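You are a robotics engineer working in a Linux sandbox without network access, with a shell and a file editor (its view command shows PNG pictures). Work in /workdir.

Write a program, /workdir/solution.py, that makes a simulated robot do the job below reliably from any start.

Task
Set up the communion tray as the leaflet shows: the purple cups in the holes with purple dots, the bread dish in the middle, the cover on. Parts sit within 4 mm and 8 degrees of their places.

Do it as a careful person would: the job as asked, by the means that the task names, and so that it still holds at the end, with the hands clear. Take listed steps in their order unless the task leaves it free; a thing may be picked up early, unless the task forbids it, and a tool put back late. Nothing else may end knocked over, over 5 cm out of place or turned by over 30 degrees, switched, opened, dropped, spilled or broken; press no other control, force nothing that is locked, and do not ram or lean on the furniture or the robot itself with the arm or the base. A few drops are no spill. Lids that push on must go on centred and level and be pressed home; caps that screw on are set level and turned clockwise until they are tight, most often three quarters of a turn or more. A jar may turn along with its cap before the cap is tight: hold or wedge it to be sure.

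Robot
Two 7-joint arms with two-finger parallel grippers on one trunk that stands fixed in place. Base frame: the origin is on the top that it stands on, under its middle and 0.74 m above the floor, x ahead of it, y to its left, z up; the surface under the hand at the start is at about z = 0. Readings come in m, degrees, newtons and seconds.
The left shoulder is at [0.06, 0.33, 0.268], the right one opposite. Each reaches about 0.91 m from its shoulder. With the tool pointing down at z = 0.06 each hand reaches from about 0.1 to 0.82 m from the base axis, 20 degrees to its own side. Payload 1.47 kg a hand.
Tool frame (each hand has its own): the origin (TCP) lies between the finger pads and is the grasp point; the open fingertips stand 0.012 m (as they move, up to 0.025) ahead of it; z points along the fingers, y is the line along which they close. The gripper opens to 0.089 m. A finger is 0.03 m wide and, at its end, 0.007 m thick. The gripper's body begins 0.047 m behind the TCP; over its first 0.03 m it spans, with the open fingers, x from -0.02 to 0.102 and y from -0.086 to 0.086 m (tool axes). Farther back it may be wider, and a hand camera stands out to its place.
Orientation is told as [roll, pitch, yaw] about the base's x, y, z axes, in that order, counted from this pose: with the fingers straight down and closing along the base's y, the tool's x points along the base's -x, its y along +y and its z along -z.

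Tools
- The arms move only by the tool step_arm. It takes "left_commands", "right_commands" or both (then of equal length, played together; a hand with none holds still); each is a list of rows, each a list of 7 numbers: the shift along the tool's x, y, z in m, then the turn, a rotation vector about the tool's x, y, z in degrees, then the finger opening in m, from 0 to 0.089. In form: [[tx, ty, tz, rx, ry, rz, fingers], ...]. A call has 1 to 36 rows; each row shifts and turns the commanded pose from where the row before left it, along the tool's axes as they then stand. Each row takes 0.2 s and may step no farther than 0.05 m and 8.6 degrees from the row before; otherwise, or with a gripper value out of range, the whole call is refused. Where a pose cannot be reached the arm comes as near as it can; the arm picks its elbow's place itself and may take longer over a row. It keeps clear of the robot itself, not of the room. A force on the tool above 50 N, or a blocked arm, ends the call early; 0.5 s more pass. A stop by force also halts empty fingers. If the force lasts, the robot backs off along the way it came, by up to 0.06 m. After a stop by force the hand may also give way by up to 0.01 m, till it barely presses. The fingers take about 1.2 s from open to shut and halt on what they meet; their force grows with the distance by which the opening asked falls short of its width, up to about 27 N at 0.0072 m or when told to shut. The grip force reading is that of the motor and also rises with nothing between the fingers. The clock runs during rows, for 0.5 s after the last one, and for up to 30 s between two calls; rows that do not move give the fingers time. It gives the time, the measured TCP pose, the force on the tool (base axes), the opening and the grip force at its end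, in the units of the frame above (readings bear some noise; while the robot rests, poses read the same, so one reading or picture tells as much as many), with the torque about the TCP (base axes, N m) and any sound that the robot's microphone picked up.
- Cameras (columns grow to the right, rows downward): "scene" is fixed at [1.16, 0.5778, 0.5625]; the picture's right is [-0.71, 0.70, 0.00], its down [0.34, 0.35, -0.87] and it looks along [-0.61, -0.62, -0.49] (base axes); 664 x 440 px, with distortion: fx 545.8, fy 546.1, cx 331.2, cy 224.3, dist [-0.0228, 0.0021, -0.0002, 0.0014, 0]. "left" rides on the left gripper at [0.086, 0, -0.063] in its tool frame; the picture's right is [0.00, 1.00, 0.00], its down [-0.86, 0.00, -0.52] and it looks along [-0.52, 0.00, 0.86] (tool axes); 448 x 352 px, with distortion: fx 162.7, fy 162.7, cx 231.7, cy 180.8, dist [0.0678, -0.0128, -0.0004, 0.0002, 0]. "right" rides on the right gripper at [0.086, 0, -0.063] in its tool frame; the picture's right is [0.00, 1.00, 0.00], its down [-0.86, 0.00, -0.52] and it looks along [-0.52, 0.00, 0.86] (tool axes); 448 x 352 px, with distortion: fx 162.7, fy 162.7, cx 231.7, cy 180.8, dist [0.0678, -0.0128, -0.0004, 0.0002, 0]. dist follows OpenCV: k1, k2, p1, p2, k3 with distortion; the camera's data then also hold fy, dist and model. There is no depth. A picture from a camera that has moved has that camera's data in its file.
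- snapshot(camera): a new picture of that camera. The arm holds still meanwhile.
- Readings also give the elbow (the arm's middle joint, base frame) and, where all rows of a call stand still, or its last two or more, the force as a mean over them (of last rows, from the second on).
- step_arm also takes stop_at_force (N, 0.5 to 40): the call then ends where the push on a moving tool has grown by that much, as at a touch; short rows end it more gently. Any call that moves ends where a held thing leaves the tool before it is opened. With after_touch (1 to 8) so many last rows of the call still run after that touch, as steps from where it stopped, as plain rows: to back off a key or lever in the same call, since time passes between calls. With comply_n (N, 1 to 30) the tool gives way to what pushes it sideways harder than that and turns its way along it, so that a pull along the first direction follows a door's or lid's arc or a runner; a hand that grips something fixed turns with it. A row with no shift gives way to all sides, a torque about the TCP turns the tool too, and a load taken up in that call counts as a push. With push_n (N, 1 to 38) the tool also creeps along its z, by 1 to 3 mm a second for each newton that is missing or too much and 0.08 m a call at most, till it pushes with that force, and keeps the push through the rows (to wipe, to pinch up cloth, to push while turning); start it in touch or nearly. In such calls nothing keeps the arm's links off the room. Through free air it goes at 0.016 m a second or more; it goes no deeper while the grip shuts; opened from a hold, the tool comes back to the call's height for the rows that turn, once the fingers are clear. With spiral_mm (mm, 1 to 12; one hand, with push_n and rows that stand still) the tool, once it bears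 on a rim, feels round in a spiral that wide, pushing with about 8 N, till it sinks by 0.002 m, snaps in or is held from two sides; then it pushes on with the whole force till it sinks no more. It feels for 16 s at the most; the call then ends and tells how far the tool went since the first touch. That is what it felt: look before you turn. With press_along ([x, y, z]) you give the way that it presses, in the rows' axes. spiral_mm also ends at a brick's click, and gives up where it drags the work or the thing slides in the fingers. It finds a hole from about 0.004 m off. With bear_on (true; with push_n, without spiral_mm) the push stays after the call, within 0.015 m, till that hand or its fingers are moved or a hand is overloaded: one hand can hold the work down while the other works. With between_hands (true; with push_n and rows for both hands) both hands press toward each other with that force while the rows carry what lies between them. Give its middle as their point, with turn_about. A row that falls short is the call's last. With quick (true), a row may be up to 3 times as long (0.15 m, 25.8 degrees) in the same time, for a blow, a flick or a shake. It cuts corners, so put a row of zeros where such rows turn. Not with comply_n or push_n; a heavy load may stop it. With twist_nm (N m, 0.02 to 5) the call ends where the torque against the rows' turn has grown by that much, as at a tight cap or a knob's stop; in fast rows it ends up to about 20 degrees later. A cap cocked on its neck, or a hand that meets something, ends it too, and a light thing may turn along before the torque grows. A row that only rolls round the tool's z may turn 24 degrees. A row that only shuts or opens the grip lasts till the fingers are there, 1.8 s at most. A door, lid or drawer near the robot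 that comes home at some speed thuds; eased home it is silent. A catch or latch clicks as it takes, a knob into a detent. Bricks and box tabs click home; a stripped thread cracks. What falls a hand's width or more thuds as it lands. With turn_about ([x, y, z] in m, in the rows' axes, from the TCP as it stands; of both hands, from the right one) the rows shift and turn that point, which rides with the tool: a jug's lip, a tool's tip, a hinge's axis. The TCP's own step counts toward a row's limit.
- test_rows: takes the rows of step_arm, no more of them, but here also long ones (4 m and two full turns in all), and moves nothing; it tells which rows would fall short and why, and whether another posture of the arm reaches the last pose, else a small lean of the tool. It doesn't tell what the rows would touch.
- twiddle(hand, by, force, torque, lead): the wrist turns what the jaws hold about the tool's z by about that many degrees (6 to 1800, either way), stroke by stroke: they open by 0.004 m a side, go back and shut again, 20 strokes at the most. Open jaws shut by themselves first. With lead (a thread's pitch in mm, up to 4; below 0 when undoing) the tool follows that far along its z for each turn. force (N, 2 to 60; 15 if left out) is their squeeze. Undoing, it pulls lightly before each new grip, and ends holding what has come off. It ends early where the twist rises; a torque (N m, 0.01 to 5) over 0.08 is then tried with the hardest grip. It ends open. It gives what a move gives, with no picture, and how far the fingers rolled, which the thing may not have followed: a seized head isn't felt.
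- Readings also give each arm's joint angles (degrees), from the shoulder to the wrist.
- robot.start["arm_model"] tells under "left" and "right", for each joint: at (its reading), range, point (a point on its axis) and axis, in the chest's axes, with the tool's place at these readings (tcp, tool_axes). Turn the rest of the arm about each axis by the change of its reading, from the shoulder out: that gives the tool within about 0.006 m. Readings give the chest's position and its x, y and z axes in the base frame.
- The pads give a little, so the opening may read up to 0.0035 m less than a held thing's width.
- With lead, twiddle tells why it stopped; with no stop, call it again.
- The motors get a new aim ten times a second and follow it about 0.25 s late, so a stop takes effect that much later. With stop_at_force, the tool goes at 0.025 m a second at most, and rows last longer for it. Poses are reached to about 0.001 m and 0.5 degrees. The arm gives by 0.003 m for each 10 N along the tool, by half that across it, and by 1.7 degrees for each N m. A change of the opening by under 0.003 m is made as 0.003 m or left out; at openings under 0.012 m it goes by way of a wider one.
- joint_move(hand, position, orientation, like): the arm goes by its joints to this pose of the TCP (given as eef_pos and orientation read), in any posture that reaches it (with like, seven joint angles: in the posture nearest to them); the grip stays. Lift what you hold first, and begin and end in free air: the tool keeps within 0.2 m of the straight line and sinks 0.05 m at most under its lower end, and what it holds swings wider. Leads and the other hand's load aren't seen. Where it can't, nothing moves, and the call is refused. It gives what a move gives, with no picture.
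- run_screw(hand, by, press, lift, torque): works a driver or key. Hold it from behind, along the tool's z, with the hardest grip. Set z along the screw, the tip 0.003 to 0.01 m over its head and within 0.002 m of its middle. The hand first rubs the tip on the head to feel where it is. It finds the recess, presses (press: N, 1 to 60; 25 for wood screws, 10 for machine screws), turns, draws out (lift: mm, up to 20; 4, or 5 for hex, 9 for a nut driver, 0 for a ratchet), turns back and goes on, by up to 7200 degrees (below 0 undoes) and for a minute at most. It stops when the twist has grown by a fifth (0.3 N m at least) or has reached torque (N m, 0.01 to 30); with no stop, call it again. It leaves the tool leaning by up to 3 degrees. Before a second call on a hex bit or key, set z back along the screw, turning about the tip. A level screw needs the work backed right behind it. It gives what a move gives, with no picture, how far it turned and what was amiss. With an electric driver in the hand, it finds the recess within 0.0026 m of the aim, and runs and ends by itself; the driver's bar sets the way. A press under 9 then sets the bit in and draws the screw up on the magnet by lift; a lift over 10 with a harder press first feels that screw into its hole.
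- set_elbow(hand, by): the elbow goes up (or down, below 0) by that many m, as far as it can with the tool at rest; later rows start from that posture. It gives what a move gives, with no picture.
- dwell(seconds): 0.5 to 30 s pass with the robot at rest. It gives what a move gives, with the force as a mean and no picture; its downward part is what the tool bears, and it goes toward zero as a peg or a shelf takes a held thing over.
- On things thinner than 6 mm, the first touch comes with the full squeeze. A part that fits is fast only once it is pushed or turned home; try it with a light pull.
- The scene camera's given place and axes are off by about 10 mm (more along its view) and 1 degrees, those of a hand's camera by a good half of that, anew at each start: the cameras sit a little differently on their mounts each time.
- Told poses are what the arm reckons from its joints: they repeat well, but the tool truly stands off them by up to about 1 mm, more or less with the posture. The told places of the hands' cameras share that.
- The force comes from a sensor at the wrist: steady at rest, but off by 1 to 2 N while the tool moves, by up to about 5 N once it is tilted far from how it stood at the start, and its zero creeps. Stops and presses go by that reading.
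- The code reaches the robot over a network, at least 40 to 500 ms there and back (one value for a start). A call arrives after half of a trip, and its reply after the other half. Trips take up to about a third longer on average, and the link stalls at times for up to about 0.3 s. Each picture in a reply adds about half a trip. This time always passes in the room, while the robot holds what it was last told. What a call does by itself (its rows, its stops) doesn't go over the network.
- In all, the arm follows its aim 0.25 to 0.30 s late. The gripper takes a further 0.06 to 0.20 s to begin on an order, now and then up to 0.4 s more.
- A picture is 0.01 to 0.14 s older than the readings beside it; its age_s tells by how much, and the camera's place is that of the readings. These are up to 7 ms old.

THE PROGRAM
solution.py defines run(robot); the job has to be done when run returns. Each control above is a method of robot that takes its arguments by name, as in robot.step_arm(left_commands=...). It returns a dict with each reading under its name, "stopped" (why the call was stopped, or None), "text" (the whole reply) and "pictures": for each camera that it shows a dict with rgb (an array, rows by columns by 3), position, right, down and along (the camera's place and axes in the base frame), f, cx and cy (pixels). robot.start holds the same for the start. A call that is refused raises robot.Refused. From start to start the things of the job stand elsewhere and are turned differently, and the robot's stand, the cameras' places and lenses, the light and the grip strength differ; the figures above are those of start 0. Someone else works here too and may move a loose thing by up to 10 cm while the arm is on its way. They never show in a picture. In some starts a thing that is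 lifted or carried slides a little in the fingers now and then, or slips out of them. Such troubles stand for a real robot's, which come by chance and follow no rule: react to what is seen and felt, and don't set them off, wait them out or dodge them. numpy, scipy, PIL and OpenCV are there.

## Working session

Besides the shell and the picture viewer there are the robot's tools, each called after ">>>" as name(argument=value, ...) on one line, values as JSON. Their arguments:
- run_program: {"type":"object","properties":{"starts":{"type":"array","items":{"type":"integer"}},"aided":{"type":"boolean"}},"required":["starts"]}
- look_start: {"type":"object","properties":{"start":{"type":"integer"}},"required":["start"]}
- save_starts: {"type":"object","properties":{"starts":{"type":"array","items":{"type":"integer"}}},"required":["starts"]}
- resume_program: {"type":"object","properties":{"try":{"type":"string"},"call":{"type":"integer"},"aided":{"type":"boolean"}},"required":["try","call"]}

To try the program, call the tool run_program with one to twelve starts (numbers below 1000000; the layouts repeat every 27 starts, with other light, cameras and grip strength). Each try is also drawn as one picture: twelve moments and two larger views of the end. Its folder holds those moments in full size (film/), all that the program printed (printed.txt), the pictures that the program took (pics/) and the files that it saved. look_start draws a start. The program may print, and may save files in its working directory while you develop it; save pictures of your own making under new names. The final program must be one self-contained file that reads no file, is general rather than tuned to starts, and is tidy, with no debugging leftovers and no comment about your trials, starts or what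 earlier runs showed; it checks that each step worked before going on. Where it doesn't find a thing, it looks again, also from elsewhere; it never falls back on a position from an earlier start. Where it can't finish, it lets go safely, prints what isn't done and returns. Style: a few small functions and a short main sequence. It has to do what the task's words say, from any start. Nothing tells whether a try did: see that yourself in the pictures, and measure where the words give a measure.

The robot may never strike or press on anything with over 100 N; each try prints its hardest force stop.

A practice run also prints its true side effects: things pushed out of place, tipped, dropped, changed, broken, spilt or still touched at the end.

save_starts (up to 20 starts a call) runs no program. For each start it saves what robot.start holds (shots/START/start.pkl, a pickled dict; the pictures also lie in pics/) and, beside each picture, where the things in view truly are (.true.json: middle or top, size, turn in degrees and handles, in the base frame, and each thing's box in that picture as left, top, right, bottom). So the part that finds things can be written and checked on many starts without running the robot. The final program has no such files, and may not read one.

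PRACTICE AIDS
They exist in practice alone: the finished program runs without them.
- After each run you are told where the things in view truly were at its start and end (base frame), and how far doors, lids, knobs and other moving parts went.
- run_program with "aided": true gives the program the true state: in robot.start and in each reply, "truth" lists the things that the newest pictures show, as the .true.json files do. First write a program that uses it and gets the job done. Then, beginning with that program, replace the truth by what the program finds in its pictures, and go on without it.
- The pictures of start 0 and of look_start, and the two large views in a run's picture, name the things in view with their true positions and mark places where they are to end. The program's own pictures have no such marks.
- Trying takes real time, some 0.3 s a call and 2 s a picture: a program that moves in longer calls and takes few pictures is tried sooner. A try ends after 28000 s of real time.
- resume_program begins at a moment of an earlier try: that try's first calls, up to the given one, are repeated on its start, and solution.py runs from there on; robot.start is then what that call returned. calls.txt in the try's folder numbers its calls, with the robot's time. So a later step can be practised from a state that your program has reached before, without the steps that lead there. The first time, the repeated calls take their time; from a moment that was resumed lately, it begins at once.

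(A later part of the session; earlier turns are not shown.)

```bash
cd /workdir/dev; cat s3_arm.py
```

```text
# ---------------------------------------------------------------- arms

CLEAR = 0.15        # at this height of the TCP an empty hand passes over everything
WRIST = 0.247       # how far the wrist lies behind the TCP
YAWS = np.arange(40, 286, 7.5)


class Mishap(Exception):
    """Something did not go as planned; the step is tried again after a new look."""


class Arm:
    def __init__(self, robot, readings, name):
        self.robot, self.readings, self.name = robot, readings, name
        self.side = 1 if name == "left" else -1
        self.shoulder = np.array([0.06, 0.33 * self.side, 0.268])
        self.opening, self.held, self.grey, self.calibrated = 0.089, None, np.zeros(2), False
        picture = readings["pictures"][name]
        self.mount = self.told_mount = np.r_[(picture["position"] - self.pos) @ told_axes(picture), 0, 0, 0]

    @property
    def pos(self):
        return np.array(self.readings[self.name + "_eef_pos"])

    @property
    def axes(self):
        angles = self.readings[self.name + "_orientation"]
        return Rotation.from_euler("xyz", angles, degrees=True).as_matrix() @ DOWN_TOOL

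    @property
    def gap(self):
        return self.readings[self.name + "_finger_gap"]

    @property
    def joints(self):
        return self.readings[self.name + "_joint angles"]

    @property
    def azimuth(self):
        return -self.side * bearing(self.pos - self.shoulder)

    def roll_for(self, yaw):
        """The angle of the last joint that gives the upright tool this yaw."""
        return self.azimuth + self.side * yaw - 180

    def reaches(self, tcp, axes):
        """Whether this pose is well within reach. The right upper arm must also stay above the leaflet."""
        way = (tcp - WRIST * axes[:, 2] - self.shoulder) @ axes
        wrist = axes @ (way - 0.076 * unit(way * FLAT))
        bend = np.degrees(np.arccos(np.clip((length(wrist) ** 2 - 0.041) / (0.595 * length(wrist)), -1, 1)))
        dip_limit = 56 + 0.4 * max(bearing(wrist), 0) if self.side < 0 else 180
        return length(wrist) < 0.63 and length(swing(wrist)) - bend < dip_limit

    def wrapped(self, yaw):
        return self.side * ((self.side * yaw + 30) % 360 - 30)

    def yaw_and_lean(self, axes):
        lean = swing(-axes[:, 2])
        return self.wrapped(bearing(-spin(-lean) @ axes[:, 0])), lean

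    def rows(self, pos, axes, stride):
        (yaw0, lean0), (yaw1, lean1) = self.yaw_and_lean(self.axes), self.yaw_and_lean(axes)
        yaw0 += 360 * self.side * round((self.joints[6] - self.roll_for(yaw0)) / 360)
        count = int(max(length(pos - self.pos) / stride, (abs(yaw1 - yaw0) + length(lean1 - lean0)) / 8)) + 1
        way = [tool_axes(yaw0 + share * (yaw1 - yaw0), lean0 + share * (lean1 - lean0))
               for share in np.linspace(0, 1, count + 1)]
        return [[*((pos - self.pos) @ before / count).tolist(),
                 *Rotation.from_matrix(before.T @ after).as_rotvec(degrees=True).tolist(), self.opening]
                for before, after in zip(way, way[1:])]

    def call(self, control, **arguments):
        """Runs one of the robot's controls, keeps its readings and returns why it was stopped, if it was."""
        try:
            self.readings.update(control(**arguments))
        except self.robot.Refused as refusal:
            raise Mishap(f"the {self.name} arm refuses to move ({refusal})") from refusal
        return self.readings["stopped"]

    def step(self, rows, **options):
        """Plays the rows and returns why they were stopped, if they were."""
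        for first in range(0, len(rows), 36):
            if self.call(self.robot.step_arm, **{self.name + "_commands": rows[first:first + 36]}, **options):
                break
        if self.held and self.gap < self.opening + 0.002:
            name, self.held = self.held.kind.name, None
            raise Mishap(f"the {name} is not between the fingers")
        return self.readings["stopped"]

    def move(self, pos, axes=None, exact=False):
        start, axes = (self.pos, self.axes), self.axes if axes is None else axes
        for _ in range(3):
            if self.step(self.rows(pos, axes, 0.04)):
                self.step(self.rows(*start, 0.02))
                raise Mishap(f"the {self.name} arm was stopped")
            if not exact or length(self.pos - pos) < 0.003:
                return
        raise Mishap(f"the {self.name} arm does not get to its place")

    def feel(self, pos, force=3):
        """Moves slowly and tells whether the hand met something on the way."""
        return bool(self.step(self.rows(pos, self.axes, 0.004), stop_at_force=force))

    def grip(self, opening):
        self.opening = float(opening)
        self.step([[0, 0, 0, 0, 0, 0, self.opening]] * 2)

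    def rise(self, height):
        if self.pos[2] < height - 0.01:
            self.move(at_height(self.pos, height))

    def travel(self, pos, axes):
        """Rises to the height of this place, or to a clear height, and goes across to it."""
        self.rise(min(pos[2], CLEAR + 0.05 * bool(self.held)))
        self.move(pos, axes)
        self.raise_elbow()

    def raise_elbow(self):
        """Brings an elbow that has drifted to one side back over the shoulder."""
        drifted = abs(self.joints[2]) > np.clip(55 - self.joints[1], 15, 50) or abs(self.joints[4]) > 70
        if drifted and not self.held and self.pos[2] > CLEAR - 0.01:
            posture = [self.azimuth, 10, 0, 115, 0, 60, self.roll_for(self.yaw_and_lean(self.axes)[0])]
            with suppress(Mishap):
                self.call(self.robot.joint_move, hand=self.name, position=self.pos.tolist(),
                          orientation=self.readings[self.name + "_orientation"], like=posture)

    def park(self):
        place = np.array([0.47, 0.46 * self.side, 0.26])
        if length(self.pos - place) > 0.02:
            self.travel(place, tool_axes(180))

    def snap(self):
        return View(self, self.robot.snapshot(camera=self.name)["pictures"][self.name])

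    def look(self, point, height=CLEAR, yaw=180, tilt=0, offset=(0.06, 0)):
        """Takes a picture with the point at this offset from the fingers' line, without folding the arm tightly."""
        axes = tool_axes(self.side * yaw) @ spin([0, tilt, 0])
        aside = point - axes[:, :2] @ offset
        tcp = aside + axes[:, 2] * (height - aside[2]) / axes[2, 2]
        outward = (tcp - WRIST * axes[:, 2] - self.shoulder) * FLAT
        self.travel(tcp + unit(outward) * max(0.355 - length(outward), 0), axes)
        return self.snap()

    def lookouts(self, near):
        """Points to look at on this arm's half of the table, beginning near the given one."""
        grid = [np.array([x, y * self.side, 0]) for x in (0.45, 0.57, 0.68) for y in (-0.08, 0.08, 0.25, 0.45)]
        return sorted((point for point in [near, *grid] if self.reaches(at_height(point, CLEAR), DOWN_TOOL)),
                      key=lambda point: apart(point, near))

    def note_grip(self, part):
        """Keeps the part's pose in the tool's frame."""
        self.held = replace(part, pos=(part.pos - self.pos) @ self.axes, axes=self.axes.T @ part.axes)

    def close_on(self, part):
        """Shuts the fingers on the part. They centre it, and they set the insert and the cover square to them."""
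        closing, span = self.axes[:, 1], part.span(self.axes[:, 1])
        squaring = np.degrees(np.cross(closing, part.axis) * (closing @ part.axis))
        self.note_grip(part.moved(0, squaring) if part.kind in (INSERT, COVER) else part)
        self.held.pos[1] = round(self.held.axis[1]) * span / 2
        self.grip(max(span - 0.007, 0))
        if self.gap > span + 0.005:
            raise Mishap(f"the {part.kind.name} sits askew between the fingers")

    def check_grip(self, doubt):
        """Takes a picture and measures in it how the part has slid between the fingers; in doubt, more freely."""
        view, part, reaches = self.snap(), self.in_hand(), (5, 4, 3, 2, 2, 1.5)
        swell = part.kind.slack[6]
        slack = leeway(0, 0.003, 0, 0, swell) if part.kind in (CUP, DISH) else (0.002, 0.0005, 0.003, 0.5, 5, 1, swell)
        found = fit([view], part, slack, reaches, self.axes)
        if doubt or support([view], found) < 0.3:
            starts = [part.moved(slid * self.axes[:, 2], self.axes @ way * 6) for way in AROUND for slid in (0, 0.005)]
            found = best_fit([view], starts, (0.001, 0.0003, 0.003, 3, 5, 1, swell), reaches, self.axes)
        self.note_grip(found)
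        return view

    def in_hand(self):
        return replace(self.held, pos=self.pos + self.axes @ self.held.pos, axes=self.axes @ self.held.axes)

    def pose_for(self, goal, yaw):
        """The TCP and tool axes that have the held part upright with its origin at the goal."""
        axes = tool_axes(yaw, -swing(tool_axes(yaw) @ self.held.axis))
        return goal - axes @ self.held.pos, axes

    def let_go(self, margin=0.012):
        self.held = None
        self.grip(self.gap + margin)

    def withdraw(self):
        self.rise(max(CLEAR, self.pos[2] + 0.06))


def hand_points(opening):
    """Points on the surface of the fingers, the gripper and the wrist, in the tool's frame."""
    fingers = [(x, side * (opening / 2 + out), z) for x in (-0.015, 0, 0.015) for side in (1, -1)
               for out, z in ((0, 0.023), (0.007, 0.023), (0.013, 0), (0.028, -0.022), (0.042, -0.045))]
    body = itertools.product(np.linspace(-0.02, 0.102, 5), np.linspace(-0.086, 0.086, 7), [-0.047])
    wrist = itertools.product([-0.065], (-0.04, 0, 0.04), np.arange(-0.09, -0.3, -0.03))
    return np.array([*fingers, *body, *wrist])


def grasps(arm, part, handy_yaw):
    """The tool's poses that can take the part, the handiest first. For a far part the hand leans outward."""
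    leans = np.outer(range(0, 31, 3), np.cross(unit((part.pos - arm.shoulder) * FLAT), UP))
    stretch = next((lean for lean in leans if arm.reaches(part.pos + 0.01 * UP, tool_axes(0, lean))), leans[-1])
    if part.tilt > 35:
        over, lean = part.pos + (0.0125 + 0.0145 * min(part.axis[2], 0) ** 2) * spin(stretch) @ UP, stretch
        along, across = part.axis * FLAT, np.cross(UP, part.axis)
        ways = [(over - back * along, turn) for turn in (180, 0) for back in (0.003, 0.014)]
        ways += [(over - part.kind.foot / 2 * along + aside * across, turn)
                 for aside in (0, 0.007, -0.007) for turn in (90, 270) if 70 < part.tilt < 110]
        ways = [(tcp, arm.wrapped(bearing(part.axis) + turn)) for tcp, turn in ways]
        ways.sort(key=lambda way: max(abs(heading(way[1]) @ stretch), 14))
    else:
        yaws = [yaw for yaw in arm.side * YAWS if abs(heading(yaw) @ stretch) < 6.5]
        if part.kind in (INSERT, COVER):
            yaws = arm.wrapped(bearing(part.axes[:, 0]) + np.arange(0, 360, 90 if part.kind is INSERT else 180))
        lean = stretch + swing(part.axis) * (part.tilt > 7)
        ways = [(part.point(part.kind.hold * UP), yaw) for yaw in sorted(yaws, key=lambda yaw: abs(yaw - handy_yaw))]
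    return [(tcp, tool_axes(yaw, lean)) for tcp, yaw in ways if YAWS[0] <= arm.side * yaw <= YAWS[-1]]


def clearance(points, parts):
    """The least distance of the points from the parts, beside them or above them."""
    discs = np.array([disc for part in parts for disc in part.discs] + [[9, 9, 0, 0]])
    offsets = points[:, None] - discs[:, :3]
    return np.maximum(length(offsets[..., :2]) - discs[:, 3], offsets[..., 2]).min()
```

```bash
cd /workdir/dev; cat s4_job.py
```

```text
# ---------------------------------------------------------------- finding things

STOCK = {(CUP, "purple"): 4, (CUP, "white"): 8, (DISH, "gold"): 1, (COVER, "gold"): 1}
GUESSES = {INSERT: [resting(INSERT, ground, yaw)
                    for ground in np.arange(-0.012, 0.04, 0.01) for yaw in range(0, 90, 6)],
           COVER: [guess for ground in (MAT, 0.021) for tilt in (0, 5, 10, 15)
                   for guess in toppled(COVER, ground, tilt, "gold")],
           TRAY: [resting(TRAY, 0)],
           EMPTY_TRAY: [resting(EMPTY_TRAY, 0)]}
ON_TABLE = [(toppled(kind, MAT / 2, tilt), count) for kind, tilt, count in
            ((CUP, 0, 16), (CUP, 84, 40), (CUP, 180, 6), (DISH, 0, 4), (DISH, 81, 4), (DISH, 180, 2), (COVER, 0, 3))]
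ON_TRAY = [(lodged(kind, height, tilts), count)
           for kind, heights, count in ((CUP, (0.032, 0.04, 0.048, 0.057), 8), (DISH, (0.044, 0.052, 0.06), 1))
           for height in heights for tilts in ((0, 20), (40, 55), (70, 85, 100, 115))]


def find(arm, kind, near, plausible=lambda part: True):
    """Looks around, from near a point outward, until a large part is seen. The cover's tilt takes two pictures."""
    for point in arm.lookouts(near):
        chart = Map([arm.look(point, 0.2, offset=(0.02, side)) for side in ((-0.05, 0.05) if kind is COVER else [0])])
        fits = [chart.polished(guess) for _, guess in chart.ranked(chart.spot(GUESSES[kind], 3))]
        for score, part in sorted(fits, key=lambda pair: -pair[0]):
            if score > 0.5 and plausible(part) and part.colour in (None, colour_of(chart.views, part)):
                return part


def needed(found, name):
    if not found:
        raise Mishap(f"the {name} is not to be seen")
    return found


def calibrate(arm, insert):
    """Finds how the camera sits on the hand, and its colour cast, from all round the insert."""
    views = []
    for yaw, tilt, aside in ((180, 0, 0), (180, 0, 0.11), (200, 0, -0.07), (265, 18, 0), (220, 0, 0.06),
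                             (150, -15, 0), (100, 20, 0), (55, 0, 0), (120, 0, 0.06)):
        views.append(arm.look(insert.pos, 0.145, yaw, tilt, (0.03, aside * arm.side)))
        insert = fit(views, insert, leeway(0.02, 0.02, 2, 5), (9, 7, 5, 4, 3, 2, 2), mount_slack=[0.01] * 3 + [1] * 3)
        if support(views[-1:], insert) < 0.5:
            arm.mount = arm.told_mount
            raise Mishap("the insert is not where it was")
    steel = insert.point(0.7 * HOLES[WHITE_HOLES])
    arm.grey = np.median(np.vstack([sample(view.hue, view.project(steel)) for view in views]), 0)
    arm.calibrated = True
    return insert


def two_views(arm, part):
    ahead = 0.06 if part.kind in (CUP, DISH) else 0.035
    height = max(CLEAR + 0.01, part.pos[2] + 0.06)
    return [arm.look(part.middle, height, offset=(ahead, side)) for side in (-0.04, 0.04)]


def inspect(views, part):
    """Measures a part anew in pictures of the place where it should be."""
    chart = Map(views)
    score, found = chart.polished(chart.ranked([part] + chart.nearby([part], 0.025))[0][1])
    if score < (0.35 if part.tilt > 20 else 0.42) or part.colour not in (None, colour_of(views, found)):
        raise Mishap(f"the {part.kind.name} is not where it was")
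    return found


def occupant(views, seat):
    """What is seen in a part's seat, upright or jammed askew, with the support for its rim."""
    rim = seat.drawn_as(lambda eye: [circle(0.495 * seat.kind.width, 0, 40)])
    tipped = [rim.moved(0.006 * way, swing(0.006 * way + 0.02 * UP)) for way in AROUND[1:]]
    part = fit(views, rim, leeway(0.0015, 0.001, 0), (2, 1.5))
    askew = best_fit(views, tipped, leeway(0.0015, 0.001, 4), (3, 2, 1.5))
    if support(views, askew) > max(support(views, part) + 0.2, 0.9 - support(views, part)):
        part = askew
    return support(views, part), replace(part, kind=seat.kind, colour=colour_of(views, part) or seat.colour)


def loose_parts(chart, searches):
    """What may be a cup, the dish or the cover in the pictures, each with its support."""
    for guesses, count in searches:
        for score, part in chart.ranked(chart.spot(guesses, count)):
            if part.kind in (DISH, COVER) and support(facing(chart.views, part), part) > 0.25:
                score, part = chart.polished(part)
            part.colour = colour_of(facing(chart.views, part), part)
            if score > 0.36 and (part.kind, part.colour) in STOCK:
                yield score, part


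def overlap(one, other):
    large = max(one.kind, other.kind, key=lambda kind: kind.radius)
    return apart(one.middle, other.middle) < large.radius + 0.008 * (large is not COVER)


def likeliest(found, known):
    """The best supported finds that don't overlap, as many of each sort as there are besides the known parts."""
    chosen = []
    for _, part in sorted(found, key=lambda pair: (pair[1].kind is CUP, -pair[0])):
        alike = sum((other.kind, other.colour) == (part.kind, part.colour) for other in known + chosen)
        if alike < STOCK[part.kind, part.colour] and not any(overlap(part, other) for other in chosen):
            chosen.append(part)
    return chosen


# ---------------------------------------------------------------- the job

STEPS = {"the insert in the tray": [INSERT],
         "the purple cups in their holes": PURPLE_HOLES,
         "the white cups in their holes": WHITE_HOLES,
         "the bread dish in the middle": [MIDDLE],
         "the cover on": [COVER]}
SWEEP = [(0.46, 0.1), (0.6, 0.08), (0.7, 0.13), (0.72, 0.3), (0.59, 0.27), (0.46, 0.3),
         (0.46, 0.48), (0.59, 0.46), (0.71, 0.46)]
NUDGES = [(0, 0), (0, 0), (0.002, 0), (-0.002, 0), (0, 0.002), (0, -0.002)]
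AHEAD = np.array([0.5, 0, 0])
OVER_RIM = 0.055    # at this height of the TCP the opening fingers pass over the tray's rim


class Job:
    def __init__(self, robot):
        readings = dict(robot.start)
        self.left, self.right = self.arms = [Arm(robot, readings, name) for name in ("left", "right")]
        self.tray = self.insert = None
        self.loose = None       # the parts that are not yet in their places; None while they are not known
        self.seated = {}        # the parts that were seen in their places
        self.proven = set()     # the holes that were seen filled at some time; they need less evidence
        self.homes = {}         # for each kind the tool's pose at which such a part was last taken from the table
        self.leads = {INSERT: (self.right, AHEAD - [0, 0.3, 0]), COVER: (self.left, AHEAD + [0, 0.3, 0])}
        self.fumbles = []       # the tool's poses at which a grasp has failed
        self.ground, self.surveys = {}, 0

    def other(self, arm):
        return self.left if arm is self.right else self.right

    def use(self, arm):
        self.other(arm).park()
        return arm

    def nearer(self, point):
        return self.left if point[1] > 0 else self.right

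    def on_tray(self, part):
        return self.tray is not None and apart(part.middle, self.tray.pos) < 0.085 + part.kind.radius

    def seat(self, hole):
        """The part that belongs into this hole, as it sits there."""
        kind = DISH if hole == MIDDLE else CUP
        colour = "gold" if hole == MIDDLE else "purple" if hole in PURPLE_HOLES else "white"
        return Part(kind, at_height(self.insert.point(HOLES[hole]), kind.seat), LEVEL, colour)

    # ------------------------------------------------------------ looking

    def check_holes(self, views, holes):
        """Sees which of these holes hold their parts. Returns what is askew or in a wrong hole, with its support."""
        misfits = []
        for hole in holes:
            seat = self.seat(hole)
            score, part = occupant([view for view in views if apart(view.eye, seat.pos) > 0.04], seat)
            self.seated.pop(hole, None)
            if score > (0.38 if hole in self.proven else 0.47) and part.tilt < 8 and part.colour == seat.colour:
                self.seated[hole] = seat
                self.proven.add(hole)
            elif score > 0.47 and (part.kind, part.colour) in STOCK:
                misfits.append((score, part))
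        return misfits

    def laden_insert(self):
        return self.insert.drawn_as(lambda eye: insert_outline(eye, self.seated))

    def check_tray(self, arm):
        """Measures the tray and the insert in it and sees which holes hold their parts."""
        tray = needed(find(arm, TRAY, self.tray.pos, lambda part: apart(part.pos, self.tray.pos) < 0.13), "tray")
        yaws = np.array([180, 250, 110]) + 20 * (self.surveys % 3 - 1)
        views = [arm.look(tray.pos, CLEAR + 0.01, yaw, offset=(0.02, 0)) for yaw in yaws]
        insert = self.laden_insert().moved((tray.pos - self.insert.pos) * FLAT)
        starts = [insert.moved(0, turn * UP) for turn in range(-45, 45, 5)]
        self.insert = best_fit(views, starts, leeway(0.002, 0, 0, 3))
        self.tray = fit(views, tray.moved((self.insert.pos - tray.pos) * FLAT), leeway(0.002, 0, 0), (2, 1.5))
        return self.check_holes(views, range(len(HOLES)))

    def plainly_seen(self, views, hole):
        """Whether nothing lies over this hole, or over the cup in it."""
        views = facing(views, self.seat(hole))
        ring = self.insert.drawn_as(lambda eye: [insert_outline(eye, self.seated)[1 + hole]])
        return support(views, fit(views, ring, leeway(0.001, 0, 0), (2, 1.5))) > 0.68

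    def strays(self, arm):
        """What may be a part that has fallen onto the tray, each with its support."""
        views = [arm.look(self.tray.pos, CLEAR + 0.01, yaw, offset=(0.045, side))
                 for yaw in (100, 180, 260) for side in (-0.06, 0.06)]
        uncovered = [self.seat(hole).pos for hole in range(12) if self.plainly_seen(views, hole)]
        return [(score, part) for score, part in loose_parts(Map(views, self.tray.pos), ON_TRAY)
                if score > 0.45 and self.on_tray(part) and part.middle[2] > 0.027
                and all(apart(part.middle, place) > 0.018 for place in uncovered)
                and all(length(part.middle - other.middle) > 0.018 for other in self.filled())]

    def survey(self):
        """Searches the table for the loose parts, each time from somewhat different places."""
        shift, charts, found = 0.03 * heading(137.0 * self.surveys) * (self.surveys > 0), {}, []
        self.surveys += 1
        for arm in (self.right, self.left):
            self.use(arm)
            if not arm.calibrated:
                calibrate(arm, needed(find(arm, INSERT, self.insert.pos), "insert"))
            charts[arm] = Map([arm.look(np.array([x, y * arm.side, 0]) + shift, 0.18) for x, y in SWEEP])
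            found += loose_parts(charts[arm], ON_TABLE)
        misfits = self.check_tray(self.left)
        self.ground = {arm: list(chart.open_ground(self.tray)) for arm, chart in charts.items()}
        found = [(score, part) for score, part in found if apart(part.middle, self.tray.pos) > 0.1] + misfits
        sure = likeliest([(score, part) for score, part in found if score > 0.55], self.filled())
        if len(sure + self.filled()) < sum(STOCK.values()):
            found += self.strays(self.left)
        self.loose = likeliest(found, self.filled())
        self.leads.update({COVER: (self.nearer(part.pos), part.pos) for part in self.loose if part.kind is COVER})

    def filled(self):
        return [part for part in self.seated.values() if part.kind in (CUP, DISH)]

    def sight(self, kind):
        """Finds the insert or the cover, and the hand for it. The search begins where it was last."""
        def beside_or_above_tray(part):
            return self.tray is None or apart(part.pos, self.tray.pos) > 0.05 or part.pos[2] > kind.seat - 0.008

        first, near = self.leads[kind]
        for arm in (first, self.other(first)):
            part = find(self.use(arm), kind, near, beside_or_above_tray)
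            if part:
                self.leads[kind] = arm, part.pos
                return arm, inspect(two_views(arm, part), part) if arm.calibrated else calibrate(arm, part)
        raise Mishap(f"the {kind.name} is not to be seen")

    # ------------------------------------------------------------ handling

    def others(self, part):
        """What stands in the way of a hand that goes for this part."""
        known = (self.loose or []) + self.filled() + [self.on_tray(part) and self.insert or self.tray]
        return [other for other in known if other.kind is not part.kind or apart(other.middle, part.middle) > 0.015]

    def best_grasp(self, arm, part, yaw=180, ignored=()):
        """The room, TCP and axes of the handiest grasp that has room and has not failed, or else of the next best."""
        others, rated = [other for other in self.others(part) if other not in ignored], []
        for tcp, axes in grasps(arm, part, arm.wrapped(yaw)):
            if part.kind is CUP and self.on_tray(part):
                tcp = at_height(tcp, max(tcp[2], OVER_RIM))
            room = clearance(tcp + hand_points(part.span(axes[:, 1]) + 0.016) @ axes.T, others)
            failed = sum(length(tcp - pos) < 0.008 and axes[:, 0] @ way[:, 0] > 0.85 for pos, way in self.fumbles)
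            rated.append((min(room, 0.012 if part.tilt < 35 else 0.003) - 0.004 * failed, tcp, axes))
        return max(rated, key=lambda grasp: grasp[0])

    def pick(self, arm, part, yaw=180):
        self.loose = self.loose and [other for other in self.loose if other is not part]
        views = two_views(arm, part)
        part = inspect(views, part)
        _, tcp, axes = self.best_grasp(arm, part, yaw)
        hover = axes[:, 2] * (0.04 if part.kind is COVER else 0.029)
        arm.opening = part.span(axes[:, 1]) + 0.016
        arm.travel(at_height(tcp, max(CLEAR, tcp[2] + 0.05)), axes)
        arm.move(tcp - hover, axes)
        view = arm.snap()
        seen = fit([*views, view], part, part.slack, (5, 4, 3, 2, 1.5))
        if support([view], seen) < 0.3 or support(views, seen) < 0.3:
            raise Mishap(f"the {part.kind.name} is not where it was")
        tcp = tcp + seen.pos - part.pos
        arm.move(tcp - hover, axes)
        self.fumbles.append((tcp, axes))
        if arm.feel(tcp):
            if length(arm.pos - tcp) > (0.008 if part.tilt > 35 else 0.004 * self.on_tray(part)):
                raise Mishap(f"the fingers met something on the way to the {part.kind.name}")
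            arm.move(arm.pos - 0.003 * axes[:, 2])
        if part.kind in (CUP, DISH) or part.kind not in self.homes or not self.on_tray(part):
            self.homes[part.kind] = arm.pos, arm.axes
        arm.close_on(replace(seen, axes=LEVEL) if seen.kind is CUP and seen.tilt < 5 else seen)
        self.fumbles.pop()

    def carry(self, arm, tcp, axes):
        """Takes the held part over a place, with its foot clear of what lies on the way."""
        hang = arm.pos[2] - arm.in_hand().pos[2] + arm.held.kind.foot
        way = np.linspace(arm.pos, tcp, 30)
        tops = [top for other in (self.loose or []) + self.filled() for x, y, top, radius in other.discs
                if apart(way, np.array([x, y, 0])).min() < radius + max(0.06, arm.held.kind.radius)]
        arm.travel(at_height(tcp, max([0.05, *tops]) + 0.012 + hang), axes)

    def place(self, arm, goal, yaw):
        """Lowers the held part into its place; goal(view) gives that place as a picture shows it.

        The cover hides the cups and could upset them unseen, so it gets a single try.
        """
        kind = arm.held.kind
        self.carry(arm, *arm.pose_for(goal(None), yaw))
        for count, nudge in enumerate(NUDGES[:1] if kind is COVER else NUDGES):
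            tcp, axes = arm.pose_for(goal(None), yaw)
            arm.move(tcp + UP * (0.048 if kind is CUP else kind.entry + 0.018), axes)
            view = arm.check_grip(doubt=count > 0)
            tcp, axes = arm.pose_for(goal(view), yaw)
            tcp += axes[:, :2] @ nudge
            arm.move(tcp + UP * (kind.entry + 0.012), axes, exact=True)
            arm.move(tcp + UP * (kind.entry + 0.005), axes)
            if arm.feel(tcp - 0.008 * UP) and arm.pos[2] - tcp[2] < 0.55 * kind.entry:
                if kind is CUP:
                    arm.move(at_height(arm.pos, max(arm.pos[2], OVER_RIM)))
                arm.let_go()
                return arm.withdraw()
        raise Mishap(f"the {kind.name} does not go into its place")

    def put_back(self, arm):
        tcp, axes = self.homes[arm.held.kind]
        self.carry(arm, tcp, axes)
        arm.move(tcp + 0.015 * UP, axes)
        arm.feel(tcp - 0.008 * UP)
        arm.let_go()
        arm.withdraw()

    def free_spot(self, arm, part, lean):
        """A bare place for the part, and a yaw at which the hand has room to lean outward there."""
        others, ring, rated = self.others(part) + [self.tray], circle(0.04, 0.01, 12)[:, 0], []
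        centre = AHEAD + [0, 0.33 * arm.side, 0]
        ground = [(spot, margin) for spot, margin in self.ground[arm] if spot[0] > 0.42 and arm.side * spot[1] > 0.15]
        for yaw in arm.side * np.array([55, 68, 80, 92]):
            axes = tool_axes(yaw) @ spin([0, lean, 0])
            hand = np.vstack([hand_points(0.06) @ axes.T + 0.043 * UP, ring])
            rated += [(min(margin, 0.045) + 2 * min(clearance(spot + hand, others), 0.02) - 0.04 * apart(spot, centre),
                       spot, yaw) for spot, margin in ground if arm.reaches(spot + [0.03, 0, 0], axes)]
        return max(needed(rated, "free place"), key=lambda entry: entry[0])[1:]

    def shift(self, arm, part):
        """Moves a part to a free place. A lying one is tipped up so far that it rocks onto its foot."""
        spot, yaw = self.free_spot(arm, part, 66 * (part.tilt > 35))
        self.pick(arm, part)
        slope = np.degrees(np.arctan2(arm.held.axis[0], -arm.held.axis[2])) % 360
        lean = np.clip(slope - (18 if slope < 100 else 84), 0, 66) if slope < 200 else 0
        axes = tool_axes(yaw) @ spin([0, lean, 0]) if part.tilt > 35 else arm.pose_for(spot, yaw)[1]
        down = replace(part, pos=axes @ arm.held.pos, axes=axes @ arm.held.axes)
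        tcp = spot - down.middle * FLAT - down.lowest * UP
        self.carry(arm, tcp, tool_axes(yaw))
        arm.move(arm.pos, axes)
        arm.move(tcp + 0.012 * UP, axes, exact=True)
        arm.feel(tcp - 0.012 * UP)
        down = arm.in_hand()
        arm.let_go(0.024)
        arm.move(arm.pos - 0.04 * axes[:, 2] + 0.025 * UP)
        arm.travel(at_height(arm.pos, CLEAR), tool_axes(yaw))
        if down.tilt < 35:
            down = replace(part, pos=at_height(down.point(-part.kind.foot * UP), spot[2] + part.kind.foot), axes=LEVEL)
        self.loose = None if self.on_tray(part) else self.loose + [down]

    def ready(self, parts):
        """The part that is easiest to take. If it lies, is hemmed in or has strayed, that is mended instead."""
        rooms = {part: self.best_grasp(self.nearer(part.pos), part)[0] for part in parts}
        part = max(parts, key=lambda part: (rooms[part] > 0.001, part.tilt < 35, round(min(rooms[part], 0.01), 3),
                                            self.nearer(part.pos).pos[2] < 0.25, -apart(part.pos, self.tray.pos)))
        arm = self.use(self.nearer(part.pos))
        near = [other for other in self.others(part)
                if other.kind in (CUP, DISH) and apart(other.middle, part.middle) < 0.07]
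        if rooms[part] < 0.001 and self.best_grasp(arm, part, ignored=near)[0] > rooms[part] + 0.001:
            self.shift(arm, min(near, key=lambda other: apart(other.middle, part.middle)))
        elif part.tilt > 35 or self.on_tray(part):
            self.shift(arm, part)
        else:
            return part

    # ------------------------------------------------------------ the steps

    def follow(self, hole, view):
        """The place of the part in this hole, corrected by a picture if there is one."""
        if view:
            starts = [self.laden_insert().moved(0.003 * way) for way in AROUND]
            insert = best_fit([view], starts, leeway(0.002, 0, 0, 1), (3, 2, 1.5))
            if support([view], insert) < 0.3:
                raise Mishap("the tray is not where it was")
            self.insert = insert
        return self.seat(hole).pos

    def fill(self, holes):
        """Takes one step toward filling these holes, which are for parts of one sort."""
        sort = self.seat(holes[0])
        parts = [part for part in self.loose if part.kind is sort.kind and part.colour == sort.colour]
        part = self.ready(needed(parts, f"next {sort.colour} {sort.kind.name}"))
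        if part:
            arm = self.nearer(part.pos)
            hole = max(holes, key=lambda hole: arm.side * self.seat(hole).pos[1])
            across = bearing(self.insert.axes @ HOLES[hole]) + 90
            yaw = arm.side * (85 + (arm.side * across - 85) % 180)
            self.pick(arm, part, yaw)
            self.place(arm, lambda view: self.follow(hole, view), yaw)
            self.check_holes([arm.snap()], [hole])
            if hole not in self.seated:
                raise Mishap(f"the {part.kind.name} does not sit in its place")

    def sits(self, part):
        """Whether the insert or the cover sits centred, level and square on the tray."""
        period, yaw = (90, 0) if part.kind is INSERT else (180, 90)
        askew = (bearing(part.axes[:, 0]) - yaw + period / 2) % period - period / 2
        return (apart(part.point(-part.kind.foot * UP), self.tray.pos) < 0.004 and part.tilt < 2.5
                and abs(part.pos[2] - part.kind.seat) < 0.004 and abs(askew) < 6)

    def set_on_tray(self, kind):
        """Takes one step toward having the insert or the cover in its place."""
        arm, part = self.sight(kind)
        if not self.on_tray(part):
            if kind is INSERT:
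                tray = needed(find(arm, EMPTY_TRAY, AHEAD), "tray")
                self.tray = inspect(two_views(arm, tray), tray)
            else:
                self.check_tray(arm)
                if len(self.filled()) < len(HOLES):
                    raise Mishap("a part has left its place")
            self.pick(arm, part)
            self.place(arm, lambda view: at_height(self.tray.pos, kind.seat), 180 if kind is INSERT else 90 * arm.side)
            self.leads[kind] = arm, self.tray.pos
        elif self.sits(part):
            self.seated[kind] = part
            if kind is INSERT:
                self.insert = resting(INSERT, kind.seat - kind.foot, bearing(part.axes[:, 0])).moved(part.pos * FLAT)
        else:
            print(f"The {kind.name} does not sit right and is taken off again.")
            self.pick(arm, part)
            self.put_back(arm)

    def open_steps(self):
        """The steps that are not done, each with its empty places."""
        steps = {name: [place for place in places if place not in self.seated] for name, places in STEPS.items()}
        return {name: places for name, places in steps.items() if places}

    def advance(self):
        places = next(iter(self.open_steps().values()))
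        if places[0] in (INSERT, COVER):
            self.set_on_tray(places[0])
        elif self.loose is None:
            self.survey()
        elif strays := [part for part in self.loose if self.on_tray(part)]:
            self.ready(strays)
        else:
            self.fill(places)

    def recover(self):
        """Puts back what a hand still holds, lifts the hands and forgets where the loose parts are."""
        for arm in self.arms:
            if arm.held:
                self.put_back(arm)
            arm.rise(0.2)
        self.loose = None

    def finish(self):
        """Sets down what could not be put back and takes the hands away."""
        for arm in self.arms:
            if arm.held:
                arm.feel(at_height(arm.pos, 0.02))
                arm.let_go()
                arm.withdraw()
            arm.park()


def attempt(action):
    """Does the action and tells whether it went as planned."""
    try:
        action()
        return True
    except Mishap as mishap:
        print(f"Not as planned: {mishap}.")
        return False


def run(robot):
    job = Job(robot)
    attempt(job.right.park)
    progress = patience = 0
    while job.open_steps() and patience < 20:
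        if not attempt(job.advance) and not any(attempt(job.recover) for _ in range(3)):
            break
        patience = 0 if len(job.seated) > progress else patience + 1
        progress = max(progress, len(job.seated))
    attempt(job.finish)
    print("Not done: " + "; ".join(job.open_steps()) if job.open_steps() else "The tray is set up.")
```

```bash
cd /workdir/dev; cat u52.py; echo ------; cat u53.py; echo -----; cat mk.sh; echo ----; cat log.py; ls
```

```text
exec(open('/workdir/dev/u51.py').read().split("if __name__")[0])
def two(r1,z1,r0=.1022,z0=-.0845,cross=1,far=1.0):
    def f(eye):
        foot,skirt,shoulder=circle(r0,-.094,120),circle(r0,z0,120),circle(r1,z1,120)
        ahead=unit(skirt[:,0]*FLAT)@eye
        slope=(r0-ahead)/(eye[2]-z0)
        return [foot[slope<0],skirt[(slope>=0)&(slope<(r0-r1)/(z1-z0))],shoulder[slope<far]]+[CROSS]*cross
    return f
if __name__=='__main__':
    P=[fit([v],ref(b,v),S,RE,v.tool) for b,v in zip(cases,V)]
    R=[]
    for r1 in np.arange(.090,.0985,.001):
        row=[]
        for z1 in np.arange(-.080,-.059,.002):
            row.append(np.mean([support([v],p.drawn_as(lambda eye:[circle(r1,z1,120)])) for v,p in zip(V,P)]))
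        print(f'{r1:.3f}',np.round(row,2))
    print(np.arange(-.080,-.059,.002))
------
exec(open('/workdir/dev/u52.py').read().rsplit("if __name__",1)[0])
if __name__=='__main__':
  for r1,z1,z0,far in [(.095,-.072,-.0845,1),(.095,-.073,-.0845,1),(.0945,-.072,-.0845,1),(.0945,-.071,-.0845,1),(.094,-.070,-.0845,1),(.094,-.071,-.0845,1),(.0955,-.073,-.0845,1),(.095,-.072,-.083,1),(.095,-.072,-.086,1),(.095,-.072,-.0845,1.4)]:
    ol=two(r1,z1,z0=z0,far=far)
    E=np.array([np.r_[(centre(f)-b['cover']['centre'])@v.tool*[1,1,-1]*1000,support([v],f)] for b,v in zip(cases,V) for f in [fit([v],ref(b,v).drawn_as(ol),S,RE,v.tool)]])
    print(r1,z1,z0,far,np.median(E,0).round(2),E.std(0).round(2),E.max(0).round(1),E.min(0).round(1))
  ims=[]; ol=two(.095,-.072)
  for b,v in list(zip(cases,V))[0:24:6]:
    ims.append(overlay(v,[fit([v],ref(b,v).drawn_as(ol),S,RE,v.tool)],3)[60:860,280:1080])
  tile(ims,2)
  for b,v in zip(cases,V):
    p=ref(b,v).drawn_as(ol); ax=v.tool
    F=[fit([v],p.moved(UP*.001,ax[:,1]*rot),S,RE,ax) for rot in (-6,-4,-2,0,2,4,6)]
    e=[((f.point(-.0845*UP)-p.point(-.0845*UP))@ax*[1,1,-1]*1000) for f in F]
    print(b['run'].ljust(14),' '.join(f'({a[0]:5.1f} {a[2]:4.1f} s{support([v],f):.2f})' for a,f in zip(e,F)))
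-----
cd /workdir/dev
if [ "$1" = final ]; then cat s1_geo.py s2_vis.py s3_arm.py s4_job.py > ../solution.py; else cat s1_geo.py s2_vis.py s3_arm.py s4_job.py log.py > ../solution.py; fi
if [ "$1" = drop ]; then sed -i "s/^_DROPS = .*#INJECT/_DROPS = $2/" ../solution.py; fi
python3 -m py_compile ../solution.py && wc -l ../solution.py; rm -rf ../__pycache__
----


import pickle as _pk, sys as _sys, traceback as _tb, time as _time
_F = open('log.txt', 'w'); _LOG = []; _S = {'truth': [], 'clock': 0}
def _w(*a): print(f"{_S['clock']:6.1f} #{len(_LOG)}", *a, file=_F, flush=True)
def _near(p):
    T = [o for o in _S['truth'] if p.kind.name.split()[-1] in o['name'].split()[-1]]
    if not T: return ''
    o = min(T, key=lambda o: length(o['centre'] - p.middle))
    c = p.point(UP * {'cup':-.019,'bread dish':-.016,'tray':-.014,'insert':.0065,'cover':-.042}[p.kind.name])
    return f" d{((c - o['centre']) * 1000).round(1)} t{o['tilt']} y{o['yaw']}" if length(c - o['centre']) < .03 else ' FALSE'
def _d(x):
    if isinstance(x, Part): return f"<{x.colour or ''} {x.kind.name} {x.middle.round(4)} t{x.tilt:.0f} b{bearing(x.axis if x.tilt > 20 else x.axes[:, 0]):.0f}{_near(x)}>"
    if isinstance(x, Arm): return x.name
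    if isinstance(x, np.ndarray): return str(x.round(4)) if x.size < 7 else 'M'
    if isinstance(x, (list, tuple)): return '[' + ' '.join(map(_d, x[:16])) + ']'
    if isinstance(x, float): return f'{x:.3f}'
    if isinstance(x, View): return f'v{x.call}'
    return str(x) if isinstance(x, (int, str, bool, type(None))) else ''
class _Log:
    def __init__(s, robot):
        s.r = robot; s.start = robot.start; s.Refused = robot.Refused; _LOG.append(('start', {}, {a: b for a, b in robot.start.items() if a != 'pictures'})); s.known = list(robot.start.get('truth') or [])
    def __getattr__(s, name):
        def call(**k):
            out = getattr(s.r, name)(**k); _LOG.append((name, k, {a: b for a, b in out.items() if a not in ('pictures', 'text')})); _S['clock'] = out.get('clock', _S['clock'])
            if name == 'snapshot' and out.get('truth') is not None: _S['truth'] = out['truth']
            if name == 'joint_move': _w('  joint_move', out[k['hand'] + '_joint angles'])
            if out.get('stopped') and 'as much as was asked' not in out['stopped']: _w('  STOP', out['stopped'][:150])
            if 'sound' in out.get('text', ''): _w('  SOUND', [l for l in out['text'].split('\n') if 'sound' in l])
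            return out
        return call
def _wrap(owner, name, before=False, only=None):
    f = owner[name] if isinstance(owner, dict) else getattr(owner, name)
    def g(*a, **k):
        who = _sys._getframe(1).f_code.co_name
        if only and who not in only: return f(*a, **k)
        if before: _w(name, _d(a))
        r = f(*a, **k)
        if who == 'check_grip' and name == 'fit': _w('   prior', _near(a[1]))
        if not before: _w(' ', who + '.' + name, _d([x for x in a if isinstance(x, (Arm, list, np.ndarray)) and name != 'ranked'][:2]), '->', _d(r[:1] if name == 'ranked' else r))
        return r
    if isinstance(owner, dict): owner[name] = g
    else: setattr(owner, name, g)
_G = globals()
for _n in ('pick', 'place', 'shift', 'recover', 'put_back'): _wrap(Job, _n, True)
for _n in ('best_grasp',): _wrap(Job, _n, only=('pick',))
for _n in ('free_spot',): _wrap(Job, _n)
_wrap(Map, 'polished', only=('find', 'inspect'))
_wrap(Job, 'sits')
_wrap(_G, 'calibrate')
_wrap(_G, 'fit', only=('check_grip', 'pick'))
_wrap(_G, 'best_fit', only=('check_grip', 'follow'))
_snap, _feel, _grip, _move, _survey, _holes, _init = Arm.snap, Arm.feel, Arm.grip, Arm.move, Job.survey, Job.check_holes, Mishap.__init__
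def _snap2(s):
    _LOG.append(('mount', s.name, (s.mount, s.grey))); v = _snap(s); v.call = len(_LOG) - 1; return v
def _feel2(s, pos, force=3):
    r = _feel(s, pos, force); _w('  feel', r, ((s.pos - pos) * 1000).round(1), 'z', s.pos[2]); return r
def _grip2(s, o):
    try: _grip(s, o)
    finally: _w('  grip', round(o, 4), s.gap, s.readings[s.name + '_finger_force'], s.readings[s.name + '_ft_force'])
def _move2(s, pos, axes=None, **k):
    try: _move(s, pos, axes, **k)
    finally:
        j = s.readings[s.name + '_joint angles']
        if length(s.pos - pos) > .004 or abs(j[2]) > 80 or abs(j[4]) > 100 or abs(j[6]) > 168 or (s.side < 0 and j[1] > 47): _w('  MOVE', s.name, pos.round(3), ((s.pos - pos) * 1000).round(1), j)
def _survey2(s):
    _S['s0'] = len(_LOG); _survey(s); r = s.loose
    if True:
        keep = _S['truth']; _S['truth'] = [o for c in _LOG[-140:] if c[0] == 'snapshot' for o in c[2].get('truth') or []]
        _w('survey\n' + '\n'.join('           ' + _d(p) for p in r))
        T = {}
        for o in [o for c in _LOG[_S['s0']:] if c[0] == 'snapshot' for o in c[2].get('truth') or []]:
            if any(k in o['name'] for k in ('n cup', 'dish', 'cover')): T[o['name'], tuple(np.round(o['centre'], 2))] = o
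        for o in T.values():
            if not any(length(p.middle - o['centre']) < .012 for p in r + s.filled()): _w('MISSED', o['name'], o['centre'], o['tilt'], 'from tray', apart(np.array(o['centre']), s.tray.pos).round(3))
        _S['truth'] = keep
    return r
def _holes2(s, views, holes):
    r = _holes(s, views, holes); _w('  holes', len(s.filled()), _S.pop('sup', None), *([_d(s.insert), _d(s.tray)] if len(holes) > 1 else []), 'MISFITS ' + _d(r) if r else ''); return r
_occ = occupant
def occupant(views, seat):
    r = _occ(views, seat); _S.setdefault('sup', []).append(f'{r[0]:.2f}{r[1].colour[0]}'); return r
_sup = support
def support(views, part):
    r = _sup(views, part)
    if _sys._getframe(1).f_code.co_name in ('pick', 'follow'): _w('    support', round(r, 2))
    return r
def _init2(s, *a):
    _init(s, *a); _w('MISHAP', *a)
Arm.snap, Arm.feel, Arm.grip, Arm.move, Job.survey, Job.check_holes, Mishap.__init__ = _snap2, _feel2, _grip2, _move2, _survey2, _holes2, _init2
_strays = Job.strays
def _strays2(s, arm):
    t = _time.process_time(); r = _strays(s, arm); _w('  strays', round(_time.process_time() - t, 1), _d(sorted(r, key=lambda p: -p[0])[:3])); return r
Job.strays = _strays2
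_DROPS = {}  #INJECT
_carry = Job.carry
def _carry2(s, arm, tcp, axes):
    kind = arm.held.kind; rng = _S.setdefault('rng', np.random.default_rng(int(abs(s.tray.pos).sum() * 1e6)))
    key = arm.held.colour if kind is CUP else kind.name; chance, left = _DROPS.get(key, (0, 0))
    if _sys._getframe(1).f_code.co_name != 'place' or left <= 0 or rng.random() > chance: return _carry(s, arm, tcp, axes)
    _DROPS[key] = chance, left - 1
    def travel(pos, axes):
        arm.rise(pos[2]); rows = arm.rows(pos, axes, 0.04); stride = length(pos - arm.pos) / len(rows)
        d = rng.uniform(0, .2 if kind in (INSERT, COVER) else .11); k = int(np.clip(len(rows) - d / stride, 0, len(rows) - 1))
        for r in rows[k:]: r[6] = arm.gap + .015
        arm.held = None; arm.step(rows[:k + 3]); arm.grip(arm.opening); _w('INJECTED', kind.name, round(d, 3))
        raise Mishap('dropped')
    arm.travel = travel
    try: _carry(s, arm, tcp, axes)
    finally: del arm.travel
Job.carry = _carry2
_run = run
def run(robot):
    L = _Log(robot)
    try:
        _run(L)
    except Exception:
        _w(_tb.format_exc()); raise
    finally:
        import resource; _w('cpu', _time.process_time(), 'MB', resource.getrusage(0).ru_maxrss // 1000)
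        _pk.dump(_LOG, open('log.pkl', 'wb'))
arm.py
base.py
cases19.pkl
cases20.pkl
core.py
covers.pkl
d1.npy
det.pkl
dv.py
ed.py
exp.py
exp2.py
fin.py
fk.py
g0.py
geo.py
hd.py
hover.pkl
joints.pkl
last.py
lay.py
log.py
mk.sh
mounts.pkl
old_s4.py
p1.py
picks.pkl
pl.py
pl2.py
probe.py
probe2.py
s1_geo.py
s2_vis.py
s3_arm.py
s4_job.py
sheet.py
st.py
t1.py
t10.py
t2.py
t3.py
t4.py
t5.py
t6.py
t7.py
t8.py
t9.py
table19.pkl
u1.py
u10.py
u11.py
u12.py
u13.py
u14.py
u15.py
u16.py
u17.py
u18.py
u19.py
u2.py
u20.py
u21.py
u22.py
u23.py
u24.py
u25.py
u26.py
u27.py
u28.py
u29.py
u3.py
u30.py
u31.py
u32.py
u33.py
u34.py
u35.py
u36.py
u37.py
u38.py
u39.py
u4.py
u40.py
u41.py
u42.py
u43.py
u44.py
u45.py
u46.py
u47.py
u48.py
u49.py
u5.py
u50.py
u51.py
u52.py
u53.py
u6.py
u7.py
u8.py
u9.py
vis.py
vis2.py
```

```bash
cd /workdir; sh dev/mk.sh final; cd dev; for f in u51 u35 u40 u43; do echo "--- $f"; cat $f.py; done; cat ed.py; nproc
```

```text
1195 ../solution.py
--- u51
exec(open('/workdir/dev/u47.py').read().split('def test')[0])
def dome_outline(R=.1022,H=.0465,base=-.0845,mirror=.05,cross=1,off=0):
    def f(eye):
        ring=circle(R,base,120); ahead,above=ring[:,0,:2]@eye[:2]/R,eye[2]-base
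        def on(rise):
            out=ring.copy(); out[:,0,:2]*=np.cos(rise)[:,None]; out[:,0,2]+=np.where(rise>0,H*np.sin(rise),-.0095); return out
        sil=np.arctan2(above*R/H,ahead)-np.arccos(np.minimum(R/np.hypot(ahead,above*R/H),1))
        al=np.arctan2(.091-ahead,above-.02)
        hor=np.arctan(H/R/np.tan(np.pi/4-al/2+off))
        return [on(sil),on(hor)[np.abs(ahead-R)<mirror]]+[CROSS]*cross
    return f
def ref(b,v):
    o=b['cover']; c=np.array(o['centre']); ax=v.tool; up=unit(UP-ax[:,1]*ax[2,1]); x=np.cross(ax[:,1],up)
    p=Part(COVER,c+.042*up,np.column_stack([x,ax[:,1],up])); return p.moved(-ax[:,1]*((p.pos-v.tcp)@ax[:,1]))
S=(0.002,0.0005,0.003,0.5,5,1,0); RE=(5,4,3,2,2,1.5)
if __name__=='__main__':
    ims=[]
    for b,v in list(zip(cases,V))[0:24:6]:
        p=fit([v],ref(b,v).drawn_as(dome_outline(mirror=0)),S,RE,v.tool)
        ims.append(overlay(v,[p.drawn_as(dome_outline(mirror=.08))],3)[60:860,280:1080])
    tile(ims,2)
    for H in (.040,.044,.0465,.05,.054):
        E=np.array([np.r_[(centre(f)-b['cover']['centre'])@v.tool*[1,1,-1]*1000,support([v],f)] for b,v in zip(cases,V) for f in [fit([v],ref(b,v).drawn_as(dome_outline(H=H,mirror=0)),S,RE,v.tool)]])
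        print(H,np.median(E,0).round(2),E.std(0).round(2))
--- u35
exec(open('/workdir/dev/pl.py').read())
from multiprocessing import Pool
CS=pickle.load(open('table19.pkl','rb')); cv2.setNumThreads(1)
def job(i):
    c=CS[i]; t0=time.process_time(); F=[]
    for h in('right','left'): F+=[(s,p) for s,p in loose_parts(Map([mk(b) for b in c[h]]),ON_TABLE) if apart(p.middle,c['tray'])>.1]
    F.sort(key=lambda x:-x[0]); out=[]
    for t,tilt in c['truth']:
        near=[(s,p) for s,p in F if apart(p.middle,t)<.02]
        if not near: out.append(f'MISS{t.round(3)}t{tilt}'); continue
        s,p=near[0]
        if s<.55 or abs(p.tilt-tilt)>12 or length(p.middle-t)>.006: out.append(f'weak{t.round(3)}t{tilt}:{s:.2f},t{p.tilt:.0f},{length(p.middle-t)*1000:.0f}mm')
    cov=[p for s,p in F if p.kind is COVER][:1]
    bad=[f'{s:.2f}{p.colour[0]}{p.middle.round(2)}t{p.tilt:.0f}' for s,p in F if p.kind is not COVER and all(apart(p.middle,t)>.024 for t,_ in c['truth']) and not any(overlap(p,q) for q in cov)][:1]
    return f"{i} {c['run'][9:]} {time.process_time()-t0:.0f}s {out} false {bad}"
if __name__=='__main__':
    for i in eval(sys.argv[1]): print(job(i),flush=True)
--- u40
exec(open('/workdir/dev/pl2.py').read()); cv2.setNumThreads(1)
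CS=pickle.load(open('covers.pkl','rb'))
for i,c in enumerate(CS):
    t=c['truth']
    if not t or len(c['views'])==1: continue
    V=[mk(b) for b in c['views']]; line=f"{i} {c['run'][9:]} n{len(V)} t{t['tilt']} off{apart(V[0].eye,np.array(t['centre'])):.2f}"
    t0=time.process_time(); ch=Map(V); G=[g for _,g in ch.ranked(ch.spot(GUESSES[COVER],3))]
    for s,p in sorted([ch.polished(g) for g in G],key=lambda x:-x[0])[:2]:
        line+=f" | {time.process_time()-t0:.1f}s {s:.2f} t{p.tilt:.0f} {colour_of(V,p)} d{length(centre(p)-t['centre'])*1000:.0f} y{(bearing(p.axes[:,0])-t['yaw']+90)%180-90:.0f}"
    print(line,flush=True)
--- u43
exec(open('/workdir/dev/pl2.py').read()); cv2.setNumThreads(1)
TR={0:(.454,.012,.030,42),1:(.454,.012,.030,42),7:(.417,.007,.034,84),8:(.417,.007,.034,84),12:(.536,.037,.032,68),13:(.545,-.085,.031,48),14:(.545,-.085,.031,48),17:(.609,-.044,.031,56),20:(.447,-.141,.032,59),23:(.525,.031,.034,85),27:(.492,.036,.032,95),6:None,19:None,28:None}
if sys.argv[1]=='19':
    CS=pickle.load(open('cases19.pkl','rb')); CS=[dict(CS[i],t=t and np.array(t[:3]),i=i) for i,t in TR.items()]
else:
    CS=pickle.load(open('cases20.pkl','rb')); CS=[dict(c,i=i,t=next((np.array(o['centre']) for o in c['truth'] if o['tilt']>3),None)) for i,c in enumerate(CS) if 'views' in c and i not in(2,3,4,5,22,23,24)]
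for c in CS:
    V=[mk(b) for b in c['views']]; j=Job.__new__(Job); j.insert=resting(INSERT,.018,c['yaw']).moved(c['ins']*FLAT); j.tray=resting(TRAY,0).moved(c['ins']*FLAT); j.seated={}
    mis=j.check_holes([mk(b) for b in c['check']] if 'check' in c else V,range(13))
    it=iter(V*2); t0=time.process_time(); F=sorted(j.strays(NS(look=lambda *a,**k:next(it)))+mis,key=lambda x:-x[0]); t=c['t']
    d=lambda s,p:f"{s:.2f} {p.colour} z{p.middle[2]:.3f} r{apart(p.middle,j.insert.pos):.3f} t{p.tilt:.0f}"
    good=[(s,p) for s,p in F if t is not None and length(p.middle-t)<.012]; bad=[(s,p) for s,p in F if t is None or length(p.middle-t)>.02]
    print(c['i'],len(j.seated),f'{time.process_time()-t0:.0f}s',t,[d(*g) for g in good[:1]],good and ((good[0][1].middle-t)*1000).round(1),'| bad',[d(*g) for g in bad[:2]],len(mis),flush=True)
def sub(f,*pairs):
    f='/workdir/dev/'+f; s=open(f).read()
    for a,b in zip(pairs[::2],pairs[1::2]):
        assert s.count(a)==1,(f,a,s.count(a))
        s=s.replace(a,b)
    open(f,'w').write(s)
2
```

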